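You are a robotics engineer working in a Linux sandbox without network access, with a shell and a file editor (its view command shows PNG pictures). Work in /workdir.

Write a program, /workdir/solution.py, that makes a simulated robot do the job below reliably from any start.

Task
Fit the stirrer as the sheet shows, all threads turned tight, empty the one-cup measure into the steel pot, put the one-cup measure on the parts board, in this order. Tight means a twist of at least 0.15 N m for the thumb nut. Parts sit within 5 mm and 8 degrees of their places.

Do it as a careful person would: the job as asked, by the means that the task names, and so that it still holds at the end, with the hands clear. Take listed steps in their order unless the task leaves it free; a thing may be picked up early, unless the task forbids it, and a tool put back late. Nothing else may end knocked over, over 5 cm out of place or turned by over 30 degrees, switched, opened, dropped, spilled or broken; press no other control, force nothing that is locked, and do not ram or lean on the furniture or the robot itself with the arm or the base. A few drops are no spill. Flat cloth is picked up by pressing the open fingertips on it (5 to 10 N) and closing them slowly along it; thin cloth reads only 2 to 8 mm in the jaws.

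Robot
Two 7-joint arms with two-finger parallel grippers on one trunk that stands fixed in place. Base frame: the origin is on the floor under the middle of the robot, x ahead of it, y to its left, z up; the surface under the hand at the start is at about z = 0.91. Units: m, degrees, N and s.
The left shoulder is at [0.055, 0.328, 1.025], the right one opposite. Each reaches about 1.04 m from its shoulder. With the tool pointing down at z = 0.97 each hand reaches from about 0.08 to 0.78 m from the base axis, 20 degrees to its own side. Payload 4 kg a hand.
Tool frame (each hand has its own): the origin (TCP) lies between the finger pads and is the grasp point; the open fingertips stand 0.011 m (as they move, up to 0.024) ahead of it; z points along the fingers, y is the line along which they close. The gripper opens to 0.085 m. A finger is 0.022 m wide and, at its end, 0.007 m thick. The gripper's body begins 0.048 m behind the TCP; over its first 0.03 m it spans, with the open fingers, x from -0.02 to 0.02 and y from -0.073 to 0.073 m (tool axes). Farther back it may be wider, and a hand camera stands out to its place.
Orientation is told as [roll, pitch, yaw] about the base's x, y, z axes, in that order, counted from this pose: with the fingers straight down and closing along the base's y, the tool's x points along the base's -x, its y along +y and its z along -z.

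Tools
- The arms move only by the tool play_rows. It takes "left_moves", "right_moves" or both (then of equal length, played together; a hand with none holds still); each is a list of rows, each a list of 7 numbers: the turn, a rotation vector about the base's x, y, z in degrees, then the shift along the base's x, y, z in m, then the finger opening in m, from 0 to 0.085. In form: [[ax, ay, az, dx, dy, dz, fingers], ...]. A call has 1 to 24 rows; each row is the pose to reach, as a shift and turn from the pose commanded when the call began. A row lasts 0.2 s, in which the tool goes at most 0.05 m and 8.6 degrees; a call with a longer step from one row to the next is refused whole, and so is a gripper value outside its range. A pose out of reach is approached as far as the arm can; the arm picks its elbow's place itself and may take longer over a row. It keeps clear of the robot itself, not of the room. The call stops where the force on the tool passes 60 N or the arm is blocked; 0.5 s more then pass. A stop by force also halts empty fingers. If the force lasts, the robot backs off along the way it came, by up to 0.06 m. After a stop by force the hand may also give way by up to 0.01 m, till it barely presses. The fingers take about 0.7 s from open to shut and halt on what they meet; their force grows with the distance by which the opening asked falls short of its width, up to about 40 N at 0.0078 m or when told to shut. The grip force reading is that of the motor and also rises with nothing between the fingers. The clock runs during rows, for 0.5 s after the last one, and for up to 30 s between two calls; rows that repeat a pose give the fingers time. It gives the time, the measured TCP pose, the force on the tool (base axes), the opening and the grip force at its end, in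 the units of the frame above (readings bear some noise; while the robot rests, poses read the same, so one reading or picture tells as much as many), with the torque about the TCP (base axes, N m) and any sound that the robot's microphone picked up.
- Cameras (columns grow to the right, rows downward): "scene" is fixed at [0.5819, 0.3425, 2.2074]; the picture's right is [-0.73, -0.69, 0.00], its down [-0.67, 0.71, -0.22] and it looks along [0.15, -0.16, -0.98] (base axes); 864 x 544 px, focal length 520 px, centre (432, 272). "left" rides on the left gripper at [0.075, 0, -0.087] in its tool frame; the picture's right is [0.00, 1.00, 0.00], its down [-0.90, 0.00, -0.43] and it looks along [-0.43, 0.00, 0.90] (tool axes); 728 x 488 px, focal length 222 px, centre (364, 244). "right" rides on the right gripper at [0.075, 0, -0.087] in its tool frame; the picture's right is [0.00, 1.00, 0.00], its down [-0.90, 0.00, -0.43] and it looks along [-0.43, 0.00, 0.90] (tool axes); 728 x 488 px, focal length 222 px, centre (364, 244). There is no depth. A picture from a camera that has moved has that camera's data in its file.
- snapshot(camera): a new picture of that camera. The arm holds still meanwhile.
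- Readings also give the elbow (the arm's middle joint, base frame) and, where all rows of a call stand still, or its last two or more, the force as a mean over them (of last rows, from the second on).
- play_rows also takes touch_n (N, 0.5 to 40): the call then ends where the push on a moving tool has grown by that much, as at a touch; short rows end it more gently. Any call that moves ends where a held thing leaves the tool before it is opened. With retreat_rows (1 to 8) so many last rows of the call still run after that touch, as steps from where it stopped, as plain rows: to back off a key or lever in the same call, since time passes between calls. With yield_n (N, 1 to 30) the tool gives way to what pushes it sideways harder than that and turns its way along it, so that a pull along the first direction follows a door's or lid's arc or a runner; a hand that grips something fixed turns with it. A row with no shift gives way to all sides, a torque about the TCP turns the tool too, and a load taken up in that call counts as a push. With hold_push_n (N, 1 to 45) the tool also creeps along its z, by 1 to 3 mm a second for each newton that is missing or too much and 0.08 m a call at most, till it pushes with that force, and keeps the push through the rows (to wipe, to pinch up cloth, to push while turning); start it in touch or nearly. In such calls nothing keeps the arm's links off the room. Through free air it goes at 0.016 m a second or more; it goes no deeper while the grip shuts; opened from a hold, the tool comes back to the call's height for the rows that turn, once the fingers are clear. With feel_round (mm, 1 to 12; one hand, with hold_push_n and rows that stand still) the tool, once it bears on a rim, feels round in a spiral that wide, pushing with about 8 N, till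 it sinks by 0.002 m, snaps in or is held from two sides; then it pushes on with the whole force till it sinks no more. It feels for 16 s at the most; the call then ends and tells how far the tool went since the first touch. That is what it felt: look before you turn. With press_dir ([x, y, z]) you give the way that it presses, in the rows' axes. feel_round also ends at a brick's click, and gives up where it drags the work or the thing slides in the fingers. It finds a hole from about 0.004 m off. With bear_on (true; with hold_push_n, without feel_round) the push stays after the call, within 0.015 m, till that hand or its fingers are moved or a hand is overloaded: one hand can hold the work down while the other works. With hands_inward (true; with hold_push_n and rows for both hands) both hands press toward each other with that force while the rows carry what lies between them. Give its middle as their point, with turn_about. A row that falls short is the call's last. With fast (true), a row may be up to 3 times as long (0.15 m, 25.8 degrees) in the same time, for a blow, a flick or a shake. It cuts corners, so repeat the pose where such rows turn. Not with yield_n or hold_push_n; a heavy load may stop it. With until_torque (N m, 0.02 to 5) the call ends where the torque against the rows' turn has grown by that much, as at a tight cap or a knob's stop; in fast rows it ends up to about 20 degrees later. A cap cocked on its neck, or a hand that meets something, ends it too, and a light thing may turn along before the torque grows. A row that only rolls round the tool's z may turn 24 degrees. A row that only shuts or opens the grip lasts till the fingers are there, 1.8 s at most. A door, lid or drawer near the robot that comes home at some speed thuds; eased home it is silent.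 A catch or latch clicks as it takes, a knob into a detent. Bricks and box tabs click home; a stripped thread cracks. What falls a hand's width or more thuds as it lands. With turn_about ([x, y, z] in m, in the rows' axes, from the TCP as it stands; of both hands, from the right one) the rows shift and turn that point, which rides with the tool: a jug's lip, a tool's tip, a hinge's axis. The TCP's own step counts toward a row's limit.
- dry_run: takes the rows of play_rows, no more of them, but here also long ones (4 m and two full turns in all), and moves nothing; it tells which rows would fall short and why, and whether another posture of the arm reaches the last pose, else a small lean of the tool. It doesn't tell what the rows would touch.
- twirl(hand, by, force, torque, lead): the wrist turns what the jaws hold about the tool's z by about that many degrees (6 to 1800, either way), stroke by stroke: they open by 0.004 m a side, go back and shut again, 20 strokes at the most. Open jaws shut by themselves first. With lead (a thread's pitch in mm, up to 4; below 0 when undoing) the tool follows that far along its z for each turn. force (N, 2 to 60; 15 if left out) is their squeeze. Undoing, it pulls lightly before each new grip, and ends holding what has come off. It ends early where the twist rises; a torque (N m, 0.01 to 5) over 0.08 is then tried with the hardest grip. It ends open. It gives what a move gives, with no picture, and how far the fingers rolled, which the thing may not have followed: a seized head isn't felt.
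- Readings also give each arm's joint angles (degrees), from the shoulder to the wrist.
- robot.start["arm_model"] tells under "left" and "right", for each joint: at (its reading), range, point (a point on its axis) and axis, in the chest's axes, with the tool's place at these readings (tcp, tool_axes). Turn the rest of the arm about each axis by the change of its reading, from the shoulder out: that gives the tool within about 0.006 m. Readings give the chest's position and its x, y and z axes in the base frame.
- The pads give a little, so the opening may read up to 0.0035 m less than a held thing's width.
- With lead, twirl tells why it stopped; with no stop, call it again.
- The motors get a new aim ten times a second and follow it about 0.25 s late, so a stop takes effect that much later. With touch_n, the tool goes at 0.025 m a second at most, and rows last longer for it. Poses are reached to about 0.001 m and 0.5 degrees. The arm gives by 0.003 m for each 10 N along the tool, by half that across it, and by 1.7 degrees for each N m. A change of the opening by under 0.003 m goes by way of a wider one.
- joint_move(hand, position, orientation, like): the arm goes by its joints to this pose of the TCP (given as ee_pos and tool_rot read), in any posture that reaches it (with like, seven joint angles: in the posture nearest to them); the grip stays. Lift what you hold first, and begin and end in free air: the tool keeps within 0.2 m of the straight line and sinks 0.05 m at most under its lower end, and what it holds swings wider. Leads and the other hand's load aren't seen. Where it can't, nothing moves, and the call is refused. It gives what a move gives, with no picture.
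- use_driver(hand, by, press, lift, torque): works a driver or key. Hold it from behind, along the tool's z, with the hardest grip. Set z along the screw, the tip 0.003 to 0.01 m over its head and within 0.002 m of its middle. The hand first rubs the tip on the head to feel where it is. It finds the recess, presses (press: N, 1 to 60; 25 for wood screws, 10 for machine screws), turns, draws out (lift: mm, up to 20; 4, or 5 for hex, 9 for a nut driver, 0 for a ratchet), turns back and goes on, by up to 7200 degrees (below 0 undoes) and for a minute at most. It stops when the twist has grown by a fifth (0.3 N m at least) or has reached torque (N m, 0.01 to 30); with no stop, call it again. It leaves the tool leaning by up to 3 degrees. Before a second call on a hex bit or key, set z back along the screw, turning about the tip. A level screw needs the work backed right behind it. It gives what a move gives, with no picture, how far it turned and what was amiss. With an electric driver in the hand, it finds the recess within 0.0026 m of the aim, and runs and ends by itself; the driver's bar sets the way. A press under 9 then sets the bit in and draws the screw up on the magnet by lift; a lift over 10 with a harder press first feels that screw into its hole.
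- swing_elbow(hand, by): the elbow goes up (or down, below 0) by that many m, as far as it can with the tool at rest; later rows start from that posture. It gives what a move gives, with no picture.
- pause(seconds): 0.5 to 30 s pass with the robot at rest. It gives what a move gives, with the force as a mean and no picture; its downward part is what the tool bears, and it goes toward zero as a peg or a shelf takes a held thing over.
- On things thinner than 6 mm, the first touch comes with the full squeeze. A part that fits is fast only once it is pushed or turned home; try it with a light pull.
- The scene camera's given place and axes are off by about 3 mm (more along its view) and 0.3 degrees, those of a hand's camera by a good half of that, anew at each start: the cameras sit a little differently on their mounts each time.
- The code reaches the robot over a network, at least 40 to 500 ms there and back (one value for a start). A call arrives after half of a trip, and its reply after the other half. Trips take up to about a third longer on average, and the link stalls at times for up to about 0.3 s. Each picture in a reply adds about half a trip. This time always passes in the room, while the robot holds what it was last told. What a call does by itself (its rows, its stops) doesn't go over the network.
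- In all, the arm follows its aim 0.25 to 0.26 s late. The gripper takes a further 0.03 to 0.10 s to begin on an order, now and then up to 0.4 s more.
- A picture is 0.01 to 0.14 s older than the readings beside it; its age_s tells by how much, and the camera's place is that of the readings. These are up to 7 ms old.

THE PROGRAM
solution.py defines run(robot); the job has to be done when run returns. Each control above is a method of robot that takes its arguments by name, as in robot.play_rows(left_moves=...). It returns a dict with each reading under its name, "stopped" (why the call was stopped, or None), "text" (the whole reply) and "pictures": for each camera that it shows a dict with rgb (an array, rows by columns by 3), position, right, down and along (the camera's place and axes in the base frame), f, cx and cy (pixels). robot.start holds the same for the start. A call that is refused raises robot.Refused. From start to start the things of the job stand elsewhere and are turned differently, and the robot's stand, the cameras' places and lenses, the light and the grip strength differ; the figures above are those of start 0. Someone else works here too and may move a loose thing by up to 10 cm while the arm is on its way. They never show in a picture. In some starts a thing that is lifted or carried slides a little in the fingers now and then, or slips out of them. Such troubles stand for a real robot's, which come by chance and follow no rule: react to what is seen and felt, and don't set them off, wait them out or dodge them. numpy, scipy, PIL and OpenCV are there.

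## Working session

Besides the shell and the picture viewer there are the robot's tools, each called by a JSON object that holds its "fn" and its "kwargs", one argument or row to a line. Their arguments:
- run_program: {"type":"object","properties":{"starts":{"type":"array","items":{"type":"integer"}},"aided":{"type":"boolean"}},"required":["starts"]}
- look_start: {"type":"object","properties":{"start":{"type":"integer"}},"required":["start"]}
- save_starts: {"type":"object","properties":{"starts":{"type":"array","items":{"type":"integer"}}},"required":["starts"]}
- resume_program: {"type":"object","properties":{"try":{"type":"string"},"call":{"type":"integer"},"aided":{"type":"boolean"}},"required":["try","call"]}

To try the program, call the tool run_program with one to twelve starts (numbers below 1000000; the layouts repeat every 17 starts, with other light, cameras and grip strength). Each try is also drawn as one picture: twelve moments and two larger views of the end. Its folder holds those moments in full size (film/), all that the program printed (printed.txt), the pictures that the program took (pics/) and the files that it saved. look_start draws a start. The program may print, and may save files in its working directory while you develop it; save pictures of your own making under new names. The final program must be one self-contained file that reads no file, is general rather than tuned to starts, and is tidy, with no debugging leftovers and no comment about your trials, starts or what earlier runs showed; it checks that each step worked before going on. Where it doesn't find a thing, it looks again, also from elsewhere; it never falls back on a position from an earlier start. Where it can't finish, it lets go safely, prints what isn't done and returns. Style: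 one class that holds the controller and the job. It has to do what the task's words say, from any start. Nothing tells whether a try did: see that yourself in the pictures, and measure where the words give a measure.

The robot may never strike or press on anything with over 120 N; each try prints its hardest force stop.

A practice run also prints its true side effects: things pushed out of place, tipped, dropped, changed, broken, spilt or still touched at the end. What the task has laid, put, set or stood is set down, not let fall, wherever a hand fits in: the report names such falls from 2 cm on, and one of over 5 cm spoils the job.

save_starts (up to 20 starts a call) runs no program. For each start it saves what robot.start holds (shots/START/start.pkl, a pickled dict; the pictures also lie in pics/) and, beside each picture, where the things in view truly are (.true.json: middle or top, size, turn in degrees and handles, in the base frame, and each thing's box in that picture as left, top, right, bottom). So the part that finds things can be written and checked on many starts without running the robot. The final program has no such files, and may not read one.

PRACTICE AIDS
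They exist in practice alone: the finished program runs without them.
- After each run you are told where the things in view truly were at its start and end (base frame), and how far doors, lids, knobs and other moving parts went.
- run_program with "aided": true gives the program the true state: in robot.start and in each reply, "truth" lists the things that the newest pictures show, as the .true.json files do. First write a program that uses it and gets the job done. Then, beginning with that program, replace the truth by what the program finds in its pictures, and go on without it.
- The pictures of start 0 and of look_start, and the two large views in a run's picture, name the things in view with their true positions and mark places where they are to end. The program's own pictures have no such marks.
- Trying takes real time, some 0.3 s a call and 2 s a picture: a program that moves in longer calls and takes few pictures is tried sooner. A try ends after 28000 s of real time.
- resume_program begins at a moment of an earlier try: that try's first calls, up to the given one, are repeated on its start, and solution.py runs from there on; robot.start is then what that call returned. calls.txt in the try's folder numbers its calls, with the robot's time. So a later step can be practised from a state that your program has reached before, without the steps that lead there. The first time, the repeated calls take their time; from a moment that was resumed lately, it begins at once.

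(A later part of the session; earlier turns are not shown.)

```bash
cd /workdir/dev; sed -n 420,780p job.py
```

```text
            self.note("mount", -axes.T @ place * 1e3, axes, 0, share)
            if share > 0.7:
                break
        if share < 0.45:
            raise RuntimeError(f"the {hand} gripper is not to be made out in its camera")
        self.mount[hand] = (MOUNT_AT - axes.T @ place, axes.T @ MOUNT_AXES)

    def is_red(self, view, points):
        rgb, free = self.sample(view, points)
        return (rgb[..., 0] > 1.9 * rgb[..., 1:].max(2) + 10) & (free > 0)

    def red_knob(self, view, around, reach, above):
        """Where the crank's red knob stands, if within reach of a place and that far above it."""
        points = self.grid(around + above * UP, int(reach / 0.001) + 40, 0.001)
        red = self.is_red(view, points).astype(np.float32)
        score = cv2.GaussianBlur(red, None, 7) - cv2.GaussianBlur(red, None, 20)
        score[(np.linalg.norm((points - around)[..., :2], axis=2) > reach) | (points[..., 0] < self.front)] = 0
        return at_height(points[np.unravel_index(score.argmax(), score.shape)], around[2]) if score.max() > 0.15 else None

    def lying_knob(self, view, around):
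        """The middle of the red knob that lies on its side near a place, and which way its thick end points."""
        points = self.grid(around, 60, 0.0005)
        patch = points[self.is_red(view, points)]
        spread = patch - patch.mean(0)
        axis = np.linalg.svd(spread, full_matrices=False)[2][0]
        return patch.mean(0), bearing(-axis * ((spread @ axis) ** 3).sum())

    def find(self, name, view, around, reach, rise=0.004, least=0.45, near=None):
        """A thing's place and angle, if it is seen within reach of a place.

        It is taken to stand at that height, unless it is one that can be lodged higher or lower and clearly is."""
        if name.endswith("crank"):
            around, reach = self.red_knob(view, around, reach + 0.005, 0.031 * (name == "crank")), 0.008
            if around is None:
                return None
        if name == "fallen crank":
            return self.lying_knob(view, around)
        outline, period, _ = SHAPES[name]
        found = []
        for match, place, angle in self.search(view, name, around, reach, near):
            place, axes, share = self.fit(view, outline, place, yaw(angle), vec(0.003, 0.003, rise), vec(0, 0, 3 * bool(period)))
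            if name not in ("bridge", "nut") or self.is_black(view, placed(outline * 0.6, place, axes)[:, :3]):
                found.append((match, share, place, axes))
        match, share, place, axes = max(found, key=lambda f: f[0] + f[1], default=(0, 0, around, np.eye(3)))
        if name not in ("bridge", "thermometer") or abs(place[2] - around[2]) < 0.0045:
            place = view["at"] + (place - view["at"]) * (around[2] - view["at"][2]) / (place[2] - view["at"][2])
        self.note(name, place, axes, match, share)
        return (place, bearing(axes[:, 0])) if min(match, share) > least else None

    def is_black(self, view, points):
        rgb, free = self.sample(view, points[None])
        red, _, blue = np.median(rgb[free > 0], 0) if free.any() else (255, 255, 255)
        return red < 1.5 * blue + 10 and red < 0.65 * np.percentile(view["rgb"][..., 0], 90)

    def note(self, *what):
        pass

    def standing(self, name, place):
        """The origin of a thing that stands at this place, be that in the pot, on the board or on the counter."""
        if name in SEATS and length((place - self.pot)[:2]) < 0.1:
            return at_height(place, SEATS[name])
        raised = name in GRIPS and all(abs((place - self.board[0]) @ yaw(self.board[1]))[:2] < (0.2, 0.105))
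        return at_height(place, (BOARD_TOP if raised else COUNTER) + SHAPES[name][2])

    def spot(self, name, around, reach, least=0.55):
        """Looks for a thing on the counter from high up, and from elsewhere if need be."""
        around = self.standing(name, around)
        for aside in (0.0, 0.1, -0.1):
            place = vec(np.clip(around[0] - 0.1, 0.36, 0.55), around[1] + aside, COUNTER + 0.31)
            if not self.held:
                self.opening["left"] = OPEN
            self.travel(*self.within(LONGEST + 0.01, place, lean(self.outward(place) / 3, 30)))
            seen = self.find(name, self.look(), around, reach, least=least)
            if seen:
                return seen
        return None

    def seek(self, name, around, reach):
        seen = self.spot(name, around, reach)
        if not seen:
            raise RuntimeError(f"the {name} is not to be seen")
        return seen

    # ---------------------------------------------------------------- gripping

    @staticmethod
    def grip_pose(name, place, angle, tool):
        aim, ahead = GRIPS[name][:2]
        return place + yaw(angle) @ aim - ahead * tool[:, 2], tool

    def close_on(self, name):
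        if abs(self.fingers(0.0) - GRIPS[name][3]) > 0.003:
            raise RuntimeError(f"the fingers did not close properly on the {name}")

    def grasp(self, name, seen, azimuth_for, tilt):
        """Closes the fingers on a thing, looking again at each stage; azimuth_for gives the hand's for the thing's angle."""
        def approach(place, angle):
            """The way down to the grip, from a height at which the gripper is clear of the thermometer in its stand."""
            tool = lean(azimuth_for(angle), self.tilt_for(place + GRIPS[name][0] + 0.05 * UP, azimuth_for(angle), tilt))
            grip, _ = self.grip_pose(name, place, angle, tool)
            drop = max(0.06, 0.0 if name == "cup" else COUNTER + 0.16 - grip[2])
            return [self.within(LONGEST + 0.01, grip + z * UP, tool) for z in np.linspace(drop, 0, int(drop / 0.005) + 2)]

        for _ in range(5):
            above, tool = approach(*seen)[0]
            self.travel(above, tool, above[2] if length(self.pose()[0] - above) < 0.15 else max(above[2], COUNTER + 0.22))
            last, seen = seen, self.find(name, self.look(), self.standing(name, seen[0]), 0.12)
            if not seen:
                raise RuntimeError(f"the {name} is not where it was")
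            if length((seen[0] - last[0])[:2]) > 0.015:
                continue
            way = approach(*seen)[2:]
            self.opening["left"] = GRIPS[name][2]
            self.move(way[0])
            if self.follow(way[1:], touch_n=5.0):
                raise RuntimeError(f"something is in the way to the {name}")
            view, tool = self.look(), way[0][1]
            still = self.find(name, view, seen[0], 0.008, least=0.3, near=seen[1])
            if still and length(self.grip_pose(name, *still, tool)[0] - view["tcp"]) < 0.007:
                self.move(self.grip_pose(name, *still, tool))
                self.close_on(name)
                here, tool = self.pose()
                if length((here - self.pot)[:2]) > 0.1:
                    self.taken_at = here, tool
                self.held = name, tool.T @ (still[0] - here), tool.T @ yaw(still[1])
                return still
        raise RuntimeError(f"the {name} does not stay in its place")

    def pick(self, name, azimuth_for, tilt, lift=0.03):
        if not self.held:
            self.grasp(name, self.ready_crank() if name == "crank" else self.seek(name, self.board[0], 0.3), azimuth_for, tilt)
            self.rise(lift)

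    def retake(self):
        """Before a step is begun again: has the part gripped afresh, from the board or from where it fell in the pot."""
        lost, self.lost = self.lost, None
        if self.held and self.held[0] not in ("thermometer", "cup"):
            self.put_back()
        if not lost or length((lost[1] - self.pot)[:2]) > 0.1:
            return
        name, _, tool, was = lost
        if name == "paddle":
            self.shaft = at_height(self.pot, SHAFT_TOP)
        elif name in ("bridge", "crank", "nut"):
            seen = self.find(name, self.look_into_pot(), self.standing(name, self.pot), 0.06, least=0.55)
            if seen:
                period = SHAPES[name][1]
                self.grasp(name, seen, lambda angle: azimuth_of(tool) + (wrap(angle - was, period) if period else 0), 40)
                self.rise(0.03)

    def on_board(self, left):
        """A place on the board's middle line, that far to the left."""
        return self.board[0] + left * heading(wrap(self.board[1] - 90, 180) + 90)

    def clearing(self, name):
        """Where a thing stands on the board's cleared end, in easy reach of the left arm."""
        return self.standing(name, self.on_board(np.clip(length((self.board[0] - SHOULDER)[:2]) - 0.53, 0.06, 0.14)))

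    def set_down(self, place, angle):
        self.travel(*self.holding_at(place + 0.022 * UP, angle), max(self.pose()[0][2] + 0.025, COUNTER + 0.08))
        self.lower(0.032)
        self.let_go()

    def ready_crank(self):
        """Finds the crank and, where the hand cannot take it as it lies, stands it anew on the board's cleared end."""
        seen = self.spot("crank", self.board[0], 0.3, 0.64) or self.right_crank()
        place, awkward = self.clearing("crank"), self.retries > 1
        while awkward or abs(wrap(-95 - seen[1])) > 33:
            twist = np.clip(wrap(-90 - seen[1]), -70, 70)
            azimuth = self.outward(seen[0]) - twist / 2
            angle = self.grasp("crank", seen, lambda _: azimuth, 20)[1] + twist
            self.set_down(place, angle)
            seen, awkward = (place, angle), False
        return seen

    def right_crank(self):
        """Lays a crank that has fallen on its side square to the arm, takes it again and tips it upright."""
        name = "fallen crank"
        seen = self.seek(name, self.board[0], 0.3)
        place, out = self.clearing(name), self.outward(seen[0])
        self.grasp(name, seen, lambda angle: out + wrap(angle - out, 180), 0)
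        self.set_down(place, out - 80)
        self.grasp(name, (place, out - 80), lambda angle: angle, -14)
        self.travel(place + 0.05 * UP, lean(-80, 68), COUNTER + 0.08)
        self.lower(0.045)
        self.let_go()
        return self.seek("crank", place, 0.1)

    def measure_held(self, view, extra=None, spin=(3, 3, 3), sink=0.0003, sags=(0,)):
        """Measures again how the thing sits in the fingers: it may have turned, sunk or swung by about these amounts."""
        name, offset, turned = self.held
        outline = SHAPES[name][0] if extra is None else np.r_[SHAPES[name][0], extra]
        fits = [self.fit(view, outline, view["tcp"] + tool @ offset, tool @ turned, vec(0.002, 0.002, sink), vec(*spin),
                         (8, 5, 3, 2, 1.5)) for tool in (view["tool"] @ turn([0, -sag, 0]) for sag in sags)]
        place, axes, share = max(fits, key=lambda fitted: fitted[2])
        self.note("held " + name, place, axes, 0, share)
        if share > 0.45:
            self.held = name, view["tool"].T @ (place - view["tcp"]), view["tool"].T @ axes

    def holding_at(self, place, angle):
        """The tool's pose that has the held thing upright at this place and angle."""
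        _, offset, turned = self.held
        tool = yaw(angle) @ turned.T
        return place - tool @ offset, tool

    def angle_for(self, azimuth, goal=0.0, period=0):
        """The held thing's angle that brings the hand nearest to an azimuth: any, or a goal give or take whole periods."""
        angle = azimuth - azimuth_of(self.held[2].T)
        return angle + wrap(goal - angle, period) if period else angle

    def held_place(self):
        here, tool = self.pose()
        return here + tool @ self.held[1]

    def let_go(self, clear=0.05):
        self.fingers(GRIPS[self.held[0]][2])
        self.rise(clear)

    def feed(self, place, angle, point, clear, stuck, spacing):
        """Lowers the held thing from clear above a place, with a point of it as the guide.

        Where it catches more than stuck above the place, it is lifted and tried all round at that spacing."""
        point = self.held[1] + self.held[2] @ point
        for aside in [np.zeros(3)] + [k * spacing * heading(a) for k in (1, 2) for a in range(0, 360, 90 // k)]:
            self.settle(*self.holding_at(place + aside + clear * UP, angle), point)
            self.lower(clear + 0.004, 2.5)
            if self.held_place()[2] < place[2] + stuck:
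                return
            self.rise(max(place[2] + clear - self.held_place()[2], 0.003))
        raise RuntimeError(f"the {self.held[0]} does not go into its place")

    def put_back(self):
        """Sets what is held down where it was taken from."""
        if not self.held:
            return
        place, tool = self.taken_at
        self.travel(place + 0.08 * UP, tool, RIM + (0.2 if self.held[0] == "thermometer" else 0.15))
        self.lower(0.07, 3.0, 0.004) or self.lower(0.03)
        self.let_go()

    # ---------------------------------------------------------------- the pot

    def find_handle(self, view):
        score, _, angle = self.search(view, "pot handle", self.pot, 0.0)[0]
        self.note("handle", self.pot, yaw(angle), score, 0)
        if score > 0.4:
            axes = self.fit(view, SHAPES["pot handle"][0], self.pot, yaw(angle), vec(0, 0, 0.002), vec(0, 0, 2))[1]
            self.handle = bearing(axes[:, 0])
            self.note("handle", self.pot, axes, score, 0)
        return score > 0.4

    def check_pot(self, view):
        """Tells whether the pot is where it was and finds it if not. Its parts go along with more than a nudge."""
        place, _, share = self.fit(view, SHAPES["pot"][0], self.pot, np.eye(3), vec(0.003, 0.003, 0), 0.0)
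        self.note("pot", place, _, 0, share)
        if share > 0.35 and length(place - self.pot) < 0.003:
            self.pot = place if share > 0.6 else self.pot
            return True
        seen = self.find("pot", view, self.pot, 0.12, 0.0, 0.35)
        if not seen:
            raise RuntimeError("the pot is not where it was")
        shift, self.pot = seen[0] - self.pot, seen[0]
        self.find_handle(view)
        if self.shaft is not None and length(shift) > 0.01:
            self.shaft = self.shaft + shift
        return False

    def hover(self, pose_for, over, **measuring):
        """Brings the held thing to a pose over the pot and measures both it and the pot again."""
        for _ in range(3):
            self.travel(*pose_for(), over)
            view = self.look()
            self.measure_held(view, **measuring)
            if self.check_pot(view):
                return
        raise RuntimeError("the pot does not stay in its place")

    def above_pot(self, z, azimuth=None):
        azimuth = self.outward(self.pot) if azimuth is None else azimuth
        place = at_height(self.pot, z)
        return place, lean(azimuth, self.tilt_for(place, azimuth))

    def look_into_pot(self):
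        self.opening["left"] = OPEN
        self.travel(*self.above_pot(RIM + 0.11), RIM + 0.1)
        view = self.look()
        self.check_pot(view)
        return view

    def find_shaft(self, name, z):
        """Looks straight down on the paddle's shaft or its stud with the TCP at this height."""
        tool, reach = self.above_pot(z)[1], 0.006 if name == "shaft" else 0.003
        self.opening["left"] = OPEN
        for _ in range(2):
            place = at_height(self.shaft - tool @ MOUNT_AT, z)
            self.travel(place, tool, z if length(self.pose()[0] - place) < 0.15 else RIM + 0.11)
            view = self.look()
            seen = self.find(name, view, at_height(self.shaft, COUNTER + SHAPES[name][2]), reach, 0.0)
            if seen:
                self.shaft = at_height(seen[0], SHAFT_TOP)
                return view
            self.look_into_pot()
            z += 0.015
        raise RuntimeError(f"the paddle's {name} is not to be seen")

    def hex_angle(self, view):
        """Which way a flat of the shaft's hexagon faces: the bright shoulder shows beside the flats."""
        rings = np.stack([ring(radius, 0.004, n=72)[:, :3] for radius in np.linspace(0.0036, 0.0045, 5)])
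        light = np.log(self.sample(view, self.shaft + rings)[0].mean(2) + 5)
        return np.degrees(np.angle((light * np.exp(6j * np.arctan2(rings[..., 1], rings[..., 0]))).sum())) / 6

    # ---------------------------------------------------------------- the steps

    def prepare(self):
        rows = [[0, 0, 0, 0, 0, z, OPEN] for z in (0.02, 0.05, 0.07)]
        self.call("play_rows", left_moves=rows, right_moves=rows)
        self.change_posture("right", *RIGHT_PARK, RIGHT_POSTURE)
        self.change_posture("left", *LEFT_HOME, LEFT_POSTURE)
        self.pot = at_height(self.seek("pot", vec(0.7, 0.2, 0), 0.3)[0], RIM)
        self.move(self.above_pot(COUNTER + 0.29))
        for hand in ("left", "right"):
            self.calibrate(hand)
        view = self.look()
        self.check_pot(view)
        if not self.find_handle(view):
            raise RuntimeError("the pot's handle is not to be seen")
        self.board = self.seek("board", vec(0.48, -0.1, 0), 0.25)
        self.front = self.board[0][0] - 0.13

    def fit_paddle(self):
        if self.shaft is None:
            self.bring_paddle()
        self.find_shaft("shaft", SHAFT_TOP + 0.04)

    def bring_paddle(self):
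        azimuth = self.outward(self.pot)
        tilt = self.tilt_for(at_height(self.pot, RIM + 0.15), azimuth)
        self.pick("paddle", lambda angle: np.clip(azimuth - wrap(self.handle - angle, 90), -70, 10), tilt)

        def over_pot():
            return self.holding_at(at_height(self.pot, RIM + 0.045), self.angle_for(azimuth, self.handle, 90))

        self.hover(over_pot, RIM + 0.15, extra=placed(SHAPES["shaft"][0], (SHAFT_TOP - POT_FLOOR) * UP, np.eye(3)))
        self.move(over_pot())
        self.lower(RIM + 0.03 - POT_FLOOR, 5.0, 0.005) or self.lower(0.025)
        if abs(self.held_place()[2] - POT_FLOOR) > 0.008:
            raise RuntimeError("the paddle did not reach the pot's floor")
        self.let_go(0.07)
        self.shaft = at_height(self.pot, SHAFT_TOP)

    def fit_bridge(self):
        if self.retries and not self.held:
            self.find_shaft("shaft", SHAFT_TOP + 0.04)
        azimuth = wrap(self.handle + 90, 180)
        self.pick("bridge", lambda angle: wrap(angle + 50, 180) - 50, self.tilt_for(at_height(self.pot, RIM + 0.1), azimuth))

        def above(z):
            return self.holding_at(at_height(self.shaft, z), self.angle_for(azimuth, self.handle + 90, 180))

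        self.hover(lambda: above(RIM + 0.085), RIM + 0.1, extra=ring(0.0076, n=16), spin=(1, 1, 2))
        self.settle(*above(STUD_TOP + 0.015), self.held[1])
```

```bash
cd /workdir/dev; sed -n 780,1114p job.py
```

```text
        self.settle(*above(STUD_TOP + 0.015), self.held[1])
        self.lower(0.05)
        if BRIDGE_TOP + 0.003 < self.held_place()[2] < STUD_TOP + 0.003:
            self.press(6)
        if BRIDGE_TOP + 0.009 < self.held_place()[2] < STUD_TOP + 0.003:
            self.follow([self.pose()] * 8, feel_round=3, hold_push_n=10, press_dir=DOWNWARD)
        if abs(self.held_place()[2] - BRIDGE_TOP) > 0.009:
            raise RuntimeError("the bridge did not go down over the shaft")
        self.let_go()

    def fit_crank(self):
        if not self.held:
            self.hex = self.handle + wrap(self.hex_angle(self.find_shaft("shaft", SHAFT_TOP + 0.04)) - self.handle, 60)
            self.note("hex", self.shaft, yaw(self.hex), 0, 0)

        def knob(z):
            return at_height(self.shaft + CRANK_ARM * heading(self.hex), z)

        self.pick("crank", lambda angle: angle + 90, self.tilt_for(knob(RIM + 0.11), self.hex + 90))
        self.hover(lambda: self.holding_at(knob(RIM + 0.07), self.hex), RIM + 0.11, spin=(2, 2, 2))
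        self.feed(knob(CRANK_TOP), self.hex, vec(-CRANK_ARM, 0, 0), 0.022, 0.0035, 0.0008)
        self.let_go(0.035)

    def nut_pose(self, azimuth, top=NUT_TOP):
        return self.grip_pose("nut", at_height(self.shaft, top + 0.0015), 0.0, lean(azimuth, self.stroke_range()[0]))

    def stroke_range(self):
        """The tool's tilt and the azimuths between which the hand turns the nut."""
        middle = self.outward(self.shaft)
        return self.tilt_for(at_height(self.shaft, NUT_TOP + 0.02), middle + 36), middle + 36, middle - 36

    def turned(self, by, rate):
        """Poses that turn the tool about the shaft."""
        here, tool = self.pose()
        return [(self.shaft + yaw(a) @ (here - self.shaft), yaw(a) @ tool)
                for a in np.linspace(0, by, int(np.ceil(abs(by) / rate)) + 1)[1:]]

    def start_nut(self):
        if not self.held:
            self.find_shaft("stud", STUD_TOP + 0.055)
        tilt, first, last = self.stroke_range()
        self.pick("nut", lambda _: -70 + 20 * self.retries, tilt)
        aside, gripped = 0.05 * heading(self.handle + 180), self.held[1]
        self.hover(lambda: self.holding_at(at_height(self.shaft + aside, STUD_TOP + 0.06), self.angle_for(first)),
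                   RIM + 0.11, spin=(0, 0, 0))
        if self.retries < 2 and length((self.held[1] - gripped)[::2]) > 0.0012:
            raise RuntimeError("the nut has slid in the fingers")
        self.move(self.holding_at(at_height(self.shaft, STUD_TOP + 0.05), self.angle_for(first)))
        self.feed(at_height(self.shaft, NUT_TOP + 0.006), self.angle_for(first), np.zeros(3), 0.009, 0.002, 0.0012)
        self.follow([self.pose()] * 3 + self.turned(last - first, 8.0), hold_push_n=8, press_dir=DOWNWARD)
        self.release_nut()
        self.rise(0.04)

    def grip_nut(self, azimuth, top):
        """Comes to the nut, from above if not beside it already. Tells how hard the jaws can push it down without sliding."""
        place, tool = self.nut_pose(azimuth, top)
        self.opening["left"] = 0.036
        self.move(*[(place + 0.03 * UP, tool)] * (length(self.pose()[0] - place) > 0.025), (place, tool))
        self.close_on("nut")
        return float(np.clip(0.45 * self.now["left_finger_force"], 10.5, 15))

    def release_nut(self):
        if self.now["left_ft_force"][2] > 4:
            self.press(1)
        self.fingers(0.036)

    def run_nut_down(self):
        """Turns the nut stroke by stroke, pressing the paddle on to the pot's floor so that it does not turn along."""
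        self.align_stirrer(20)
        _, first, last = self.stroke_range()
        self.grip_nut(first, NUT_TOP + 0.001)
        for _ in range(45):
            poses = [self.pose()] * 2 + self.turned(last - first, 8.2)
            poses += [(*poses[-1], 0.036)] + [self.nut_pose(a) for a in np.linspace(last, first, 11)[1:]]
            if self.follow(poses, until_torque=0.13, hold_push_n=11, press_dir=DOWNWARD):
                return self.release_nut()
            self.close_on("nut")
        raise RuntimeError("the nut does not come to its seat")

    def centre_crank(self):
        """The nut has dragged the crank to the end of its play: eases the nut and nudges the knob back with an open finger."""
        _, first, last = self.stroke_range()
        push = self.grip_nut(last, NUT_TOP + 0.003)
        self.follow([self.pose()] * 5 + self.turned(first - last, 5.0), hold_push_n=push, press_dir=DOWNWARD)
        self.release_nut()
        self.rise(0.05)
        angle = self.find_stirrer()
        goal = angle + CRANK_PLAY
        for _ in range(3):
            knob, miss = at_height(self.shaft + CRANK_ARM * heading(angle), CRANK_TOP), wrap(goal - angle)
            place, tool = self.grip_pose("crank", knob, angle, lean(angle + 25, self.tilt_for(knob + 0.08 * UP, angle + 25)))
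            self.opening["left"] = 0.036
            self.move((place + 0.03 * UP, tool), (place, tool))
            nudge = self.turned(miss + 8.5 * np.sign(miss), 1.5)
            self.follow(nudge + nudge[-1:] + nudge[::-2][:3])
            self.rise(0.04)
            angle = self.find_stirrer()
            if abs(wrap(goal - angle)) < 3.5:
                break

    def tighten_nut(self):
        """Twists the nut about as hard as the paddle, pressed on to the pot's floor, can hold against."""
        for more in (0.08, 0.05, 0.02, 0.0):
            self.run_nut_down()
            push = self.grip_nut(self.stroke_range()[1], NUT_TOP + 0.003)
            twist = max(0.02 * push + more, 0.22)
            poses = [self.pose()] * 6 + self.turned(-45, 2.5)
            tight = self.follow(poses, until_torque=twist, hold_push_n=push, press_dir=DOWNWARD)
            self.note("twist %s" % tight, vec(push, twist, 0), np.eye(3), 0, 0)
            self.release_nut()
            self.rise(0.05)
            if tight:
                return
        raise RuntimeError("the nut does not get tight")

    def find_stirrer(self):
        """Looks down on the stirrer, notes where its shaft is and tells which way the crank points."""
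        view = self.look_into_pot()
        knob = self.red_knob(view, at_height(self.shaft, CRANK_TOP), 0.06, 0.031)
        if knob is None:
            raise RuntimeError("the crank is not to be seen")
        angle = bearing(knob - self.shaft)
        knob = at_height(self.shaft + CRANK_ARM * heading(angle), CRANK_TOP)
        knob, axes, _ = self.fit(view, SHAPES["crank"][0], knob, yaw(angle), vec(0.003, 0.003, 0), vec(0, 0, 3))
        self.note("crank", knob, axes, 0, _)
        self.shaft = at_height(knob - CRANK_ARM * axes[:, 0], SHAFT_TOP)
        self.note("shaft", self.shaft, axes, 0, _)
        return bearing(axes[:, 0])

    def align_stirrer(self, within=2.5):
        """Turns and slides the whole stirrer by its nut till it stands as the sheet shows."""
        for _ in range(4):
            twist, shift = wrap(self.handle - self.find_stirrer()), at_height(self.pot - self.shaft, 0)
            if abs(twist) < within and length(shift) < 0.0008 * within:
                return
            twist = np.clip(twist, -60, 60)
            self.grip_nut(self.outward(self.shaft) - twist / 2, NUT_TOP + 0.002)
            poses = self.turned(twist, 3.0) + self.turned(twist, 3.0)[-1:] * 3
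            self.follow([(p + shift * (k + 1) / len(poses), a) for k, (p, a) in enumerate(poses)])
            self.shaft = self.shaft + shift
            self.release_nut()
            self.rise(0.04)
        raise RuntimeError("the stirrer does not stay in the middle of the pot")

    def thermometer_is_in(self):
        """Finds the bridge's small hole and tells whether the thermometer's dial stands over it."""
        guess = at_height(self.shaft + HOLE_SPACING * heading(wrap(self.handle + 90, 180)), BRIDGE_TOP)
        place = at_height(guess, RIM + 0.095)
        azimuth = self.outward(place)
        self.opening["left"] = OPEN
        self.travel(place, lean(azimuth, self.tilt_for(place, azimuth)), RIM + 0.1)
        view = self.look()
        seen = self.find("bridge", view, at_height(self.shaft, BRIDGE_TOP), 0.012, 0.0, 0.3)
        if not seen:
            raise RuntimeError("the bridge is not to be seen")
        guess = seen[0] + HOLE_SPACING * heading(wrap(seen[1], 180))
        self.hole = self.fit(view, ring(0.0027, n=16), guess, np.eye(3), vec(0.0005, 0.0005, 0), 0.0, (2, 1.5))[0]
        self.note("hole", self.hole, np.eye(3), length(self.hole - guess) * 1e3, 0)
        dial = self.find("thermometer", view, at_height(guess, DIAL_TOP), 0.006, 0.002, 0.6)
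        return bool(dial) and length((dial[0] - guess)[:2]) < 0.006 and dial[0][2] < DIAL_TOP + 0.006

    def measure_stem(self):
        """Shows the thermometer to the right camera from two sides and finds where its tip is."""
        station, tilt = vec(0.55, -0.05, COUNTER + 0.29), np.degrees(np.arccos(-self.held[2][2, 2]))
        self.travel(station, lean(0, tilt), station[2])
        self.measure_held(self.look(), spin=(0, 0, 0), sink=0.003)
        self.move((station + vec(-0.02, -0.15, -0.05), lean(50, 58)), hand="right")
        directions, offsets = [], []
        for azimuth in (0, -70):
            self.move((station, lean(azimuth, tilt)))
            view, (here, tool) = self.look("right"), self.pose()
            top, down = here + tool @ self.held[1], -tool @ self.held[2][:, 2]
            side = np.cross(top - view["at"], down)
            side /= length(side)
            depth, across = np.arange(0.03, STEM - 0.004, 0.001), np.arange(-0.035, 0.035, 0.0002)
            rgb, _ = self.sample(view, top + depth[:, None, None] * down + across[:, None] * side)
            left, right = (rgb - np.roll(rgb, k, 1) for k in (14, -14))
            ridge = np.minimum(np.sqrt(np.maximum((left * right).mean(2), 0)) - 0.25 * abs(left - right).mean(2), 30)
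            rows, share = np.arange(len(depth)), depth / STEM
            score, tip = max((ridge[rows, np.searchsorted(across, a + (b - a) * share - 0.0001)].mean(), b)
                             for a in np.arange(-0.001, 0.0011, 0.0005) for b in np.arange(-0.03, 0.03, 0.0001))
            self.note("stem", top + STEM * down + tip * side, tool, score, tip * 1e3)
            if score < 6:
                self.move(RIGHT_PARK, hand="right")
                raise RuntimeError("the thermometer's stem is not to be made out")
            directions.append(self.held[2].T @ tool.T @ side)
            offsets.append(tip)
        self.move(RIGHT_PARK, hand="right")
        x, y = np.linalg.solve(np.array(directions)[:, :2], offsets)
        self.held = *self.held[:2], self.held[2] @ turn(np.degrees([y / STEM, -x / STEM, 0]))

    def fit_thermometer(self):
        if not self.held and self.thermometer_is_in():
            return
        azimuth = self.outward(self.hole) - 5
        tilt = self.tilt_for(at_height(self.hole, BRIDGE_TOP + STEM + 0.03), azimuth, 46)
        self.pick("thermometer", lambda _: -55 + 15 * self.retries, tilt, 0.08)
        self.measure_stem()
        angle = self.angle_for(azimuth)
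        beside = at_height(self.hole + 0.2 * heading(self.handle + 225), BRIDGE_TOP + STEM + 0.06)
        self.travel(*self.holding_at(beside, angle), beside[2])
        self.move(self.holding_at(self.hole + (STEM + 0.02) * UP, angle))
        self.feed(self.hole + (STEM - 0.008) * UP, angle, -STEM * UP, 0.013, 0.002, 0.0015)
        self.lower(self.held_place()[2] - DIAL_TOP - 0.008, 4.0, 0.005) or self.lower(0.018)
        if self.held_place()[2] > DIAL_TOP + 0.015:
            raise RuntimeError("the thermometer did not go all the way in")
        self.let_go(0.06)
        if not self.thermometer_is_in():
            raise RuntimeError("the thermometer is not to be seen in its place")

    def take_cup(self):
        """Grips the cup's handle from its end, having turned the cup on the spot if the arm cannot come from there."""
        if self.held:
            return
        seen = self.seek("cup", self.cup, 0.25)
        for _ in range(3):
            place, angle = seen
            fitting = [a for a in range(-90, 61, 5)
                       if self.stretch(*self.grip_pose("cup", place, a + 180, lean(a, 55))) > SHORTEST]
            twist = min((wrap(a + 180 - angle) for a in fitting), key=abs)
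            if abs(twist) < 8:
                self.grasp("cup", seen, lambda angle: angle + 180, 55)
                return self.rise(0.02)
            azimuth = wrap(angle + twist / 2, 180) - twist / 2
            place, angle = self.grasp("cup", seen, lambda angle: azimuth + wrap(angle - azimuth, 180), 0)
            steps = np.linspace(0, twist, int(abs(twist) / 5) + 2)[1:]
            self.follow([self.holding_at(place, angle + a) for a in steps])
            self.let_go(0.07)
            seen = place, angle + twist
        raise RuntimeError("the cup's handle cannot be reached")

    def pouring(self, roll):
        """The tool's pose that has the cup's lip just over the open half of the pot."""
        _, offset, turned = self.held
        side = 90 + wrap(self.handle + 90, 180)
        level = np.clip(np.degrees(np.arccos(-turned[2, 2])), 50, 80)
        tool = lean(side - 81, np.interp(roll, [0, 90, 160], [level, max(level, 72), 85])) @ yaw(roll)
        axis = tool @ turned[:, 2]
        low = -UP - 0.15 * max(1 - roll / 60, 0) * heading(side)
        low -= axis * (axis @ low)
        lip = at_height(self.pot + 0.072 * heading(side), RIM + np.interp(roll, [0, 50, 75], [0.08, 0.044, 0.024]))
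        return lip - CUP_RADIUS * low / length(low) - tool @ offset, tool

    def graininess(self, view):
        """How much fine contrast the inside of the held cup shows."""
        _, offset, turned = self.held
        inside = view["tcp"] + (offset + self.grid(vec(-0.006, 0, -0.018), 16, 0.001) @ turned.T) @ view["tool"].T
        light = np.log(self.sample(view, inside)[0].mean(2) + 10)
        return float(np.median(abs(light - cv2.GaussianBlur(light, None, 2.5))))

    def empty_cup(self):
        self.take_cup()
        self.hover(lambda: (self.pouring(0)[0] + 0.04 * UP, self.pouring(0)[1]), RIM + 0.12, **CUP_PLAY)
        self.move(self.pouring(0))
        self.follow([self.pouring(roll) for roll in np.r_[np.arange(5, 60, 5), np.arange(60, 146, 2), [145] * 4]])
        self.follow([self.pouring(roll) for roll in np.linspace(145, 0, 23)[1:]])
        self.rise(0.02)
        view = self.look()
        self.measure_held(view, **CUP_PLAY)
        self.note("grain", np.zeros(3), np.eye(3), 100 * self.graininess(view), 0)
        if self.graininess(view) > 0.05:
            raise RuntimeError("the cup is not empty yet")

    def put_cup(self):
        """Brings the cup down beside the pot, levels it on the counter and carries it low to the board."""
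        self.take_cup()
        (here, tool), angle = self.pose(), bearing(self.on_board(0.05) - self.board[0]) + 15
        beside, level = self.pot + 0.23 * heading(175), lean(angle + 180, 55)
        self.move((at_height(here, max(here[2], RIM + 0.09)), tool), (at_height(beside, RIM + 0.095), lean(20, 45)),
                  (at_height(beside, COUNTER + 0.16), lean(-20, 25)), (at_height(beside, COUNTER + 0.115), level))
        self.lower(0.05, 4.0, 0.005) or self.lower(0.03, 4.0)
        self.rise(0.022)
        here, _ = self.pose()
        self.find_board()
        place = self.cup = self.standing("cup", self.on_board(0.05))
        self.move((at_height(self.grip_pose("cup", place, angle, level)[0], here[2]), level))
        if not self.lower(0.035):
            raise RuntimeError("the cup does not stand on the board")
        self.let_go()
        self.opening["left"] = OPEN
        self.move((self.pose()[0] + 0.1 * UP, lean(angle + 180, 35)))
        seen = self.find("cup", self.look(), place, 0.15) or self.seek("cup", place, 0.15)
        self.find_board()
        if length((seen[0] - self.board[0])[:2]) > 0.09:
            raise RuntimeError("the cup is not in the middle of the board")

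    def find_board(self):
        """Finds the board again, with the scene camera if that shows it."""
        self.board = self.find("board", self.look("scene"), self.board[0], 0.15) or self.seek("board", self.board[0], 0.15)

    # ---------------------------------------------------------------- the job

    def attempt(self, step):
        """Does a step, backing off and beginning it again where it goes wrong. Tells whether it got done."""
        for self.retries in range(4):
            try:
                if self.retries:
                    self.retake()
                step()
                return True
            except (RuntimeError, self.robot.Refused) as trouble:
                print(f"Trouble: {trouble}.")
                self.back_off()
        return False

    def back_off(self):
        """Gets the hand clear and, if the arm has wound itself up, brings it back to its first posture."""
        with suppress(RuntimeError, self.robot.Refused):
            if not self.held:
                self.fingers(min(max(self.now["left_gripper_width"] + 0.015, 0.036), OPEN))
            self.rise(0.04)
        if not self.held and max(abs(vec(*self.now["left_joint angles"]) - LEFT_POSTURE)[:6]) > 110:
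            with suppress(RuntimeError, self.robot.Refused):
                self.rise(max(LEFT_HOME[0][2] - self.pose()[0][2], 0.01))
            if self.pose()[0][2] > RIM + 0.12:
                with suppress(self.robot.Refused):
                    self.change_posture("left", *LEFT_HOME, LEFT_POSTURE)

    def run(self):
        steps = [(self.prepare, "find the pot and the parts board"), (self.fit_paddle, "stand the paddle in the pot"),
                 (self.fit_bridge, "lay the bridge over the shaft"), (self.fit_crank, "put the crank on"),
                 (self.start_nut, "start the thumb nut"), (self.run_nut_down, "run the nut down"),
                 (self.centre_crank, "set the crank square on the shaft"),
                 (self.tighten_nut, "tighten the nut"), (self.align_stirrer, "centre the stirrer"),
                 (self.fit_thermometer, "put the thermometer in"), (self.empty_cup, "empty the measure into the pot"),
                 (self.put_cup, "put the measure on the parts board")]
        while steps and self.attempt(steps[0][0]):
            steps.pop(0)
        if self.held:
            self.attempt(self.put_back)
        print("Not done: " + "; ".join(words for _, words in steps) + "." if steps else "Done.")


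def run(robot):
    StirrerJob(robot).run()
```

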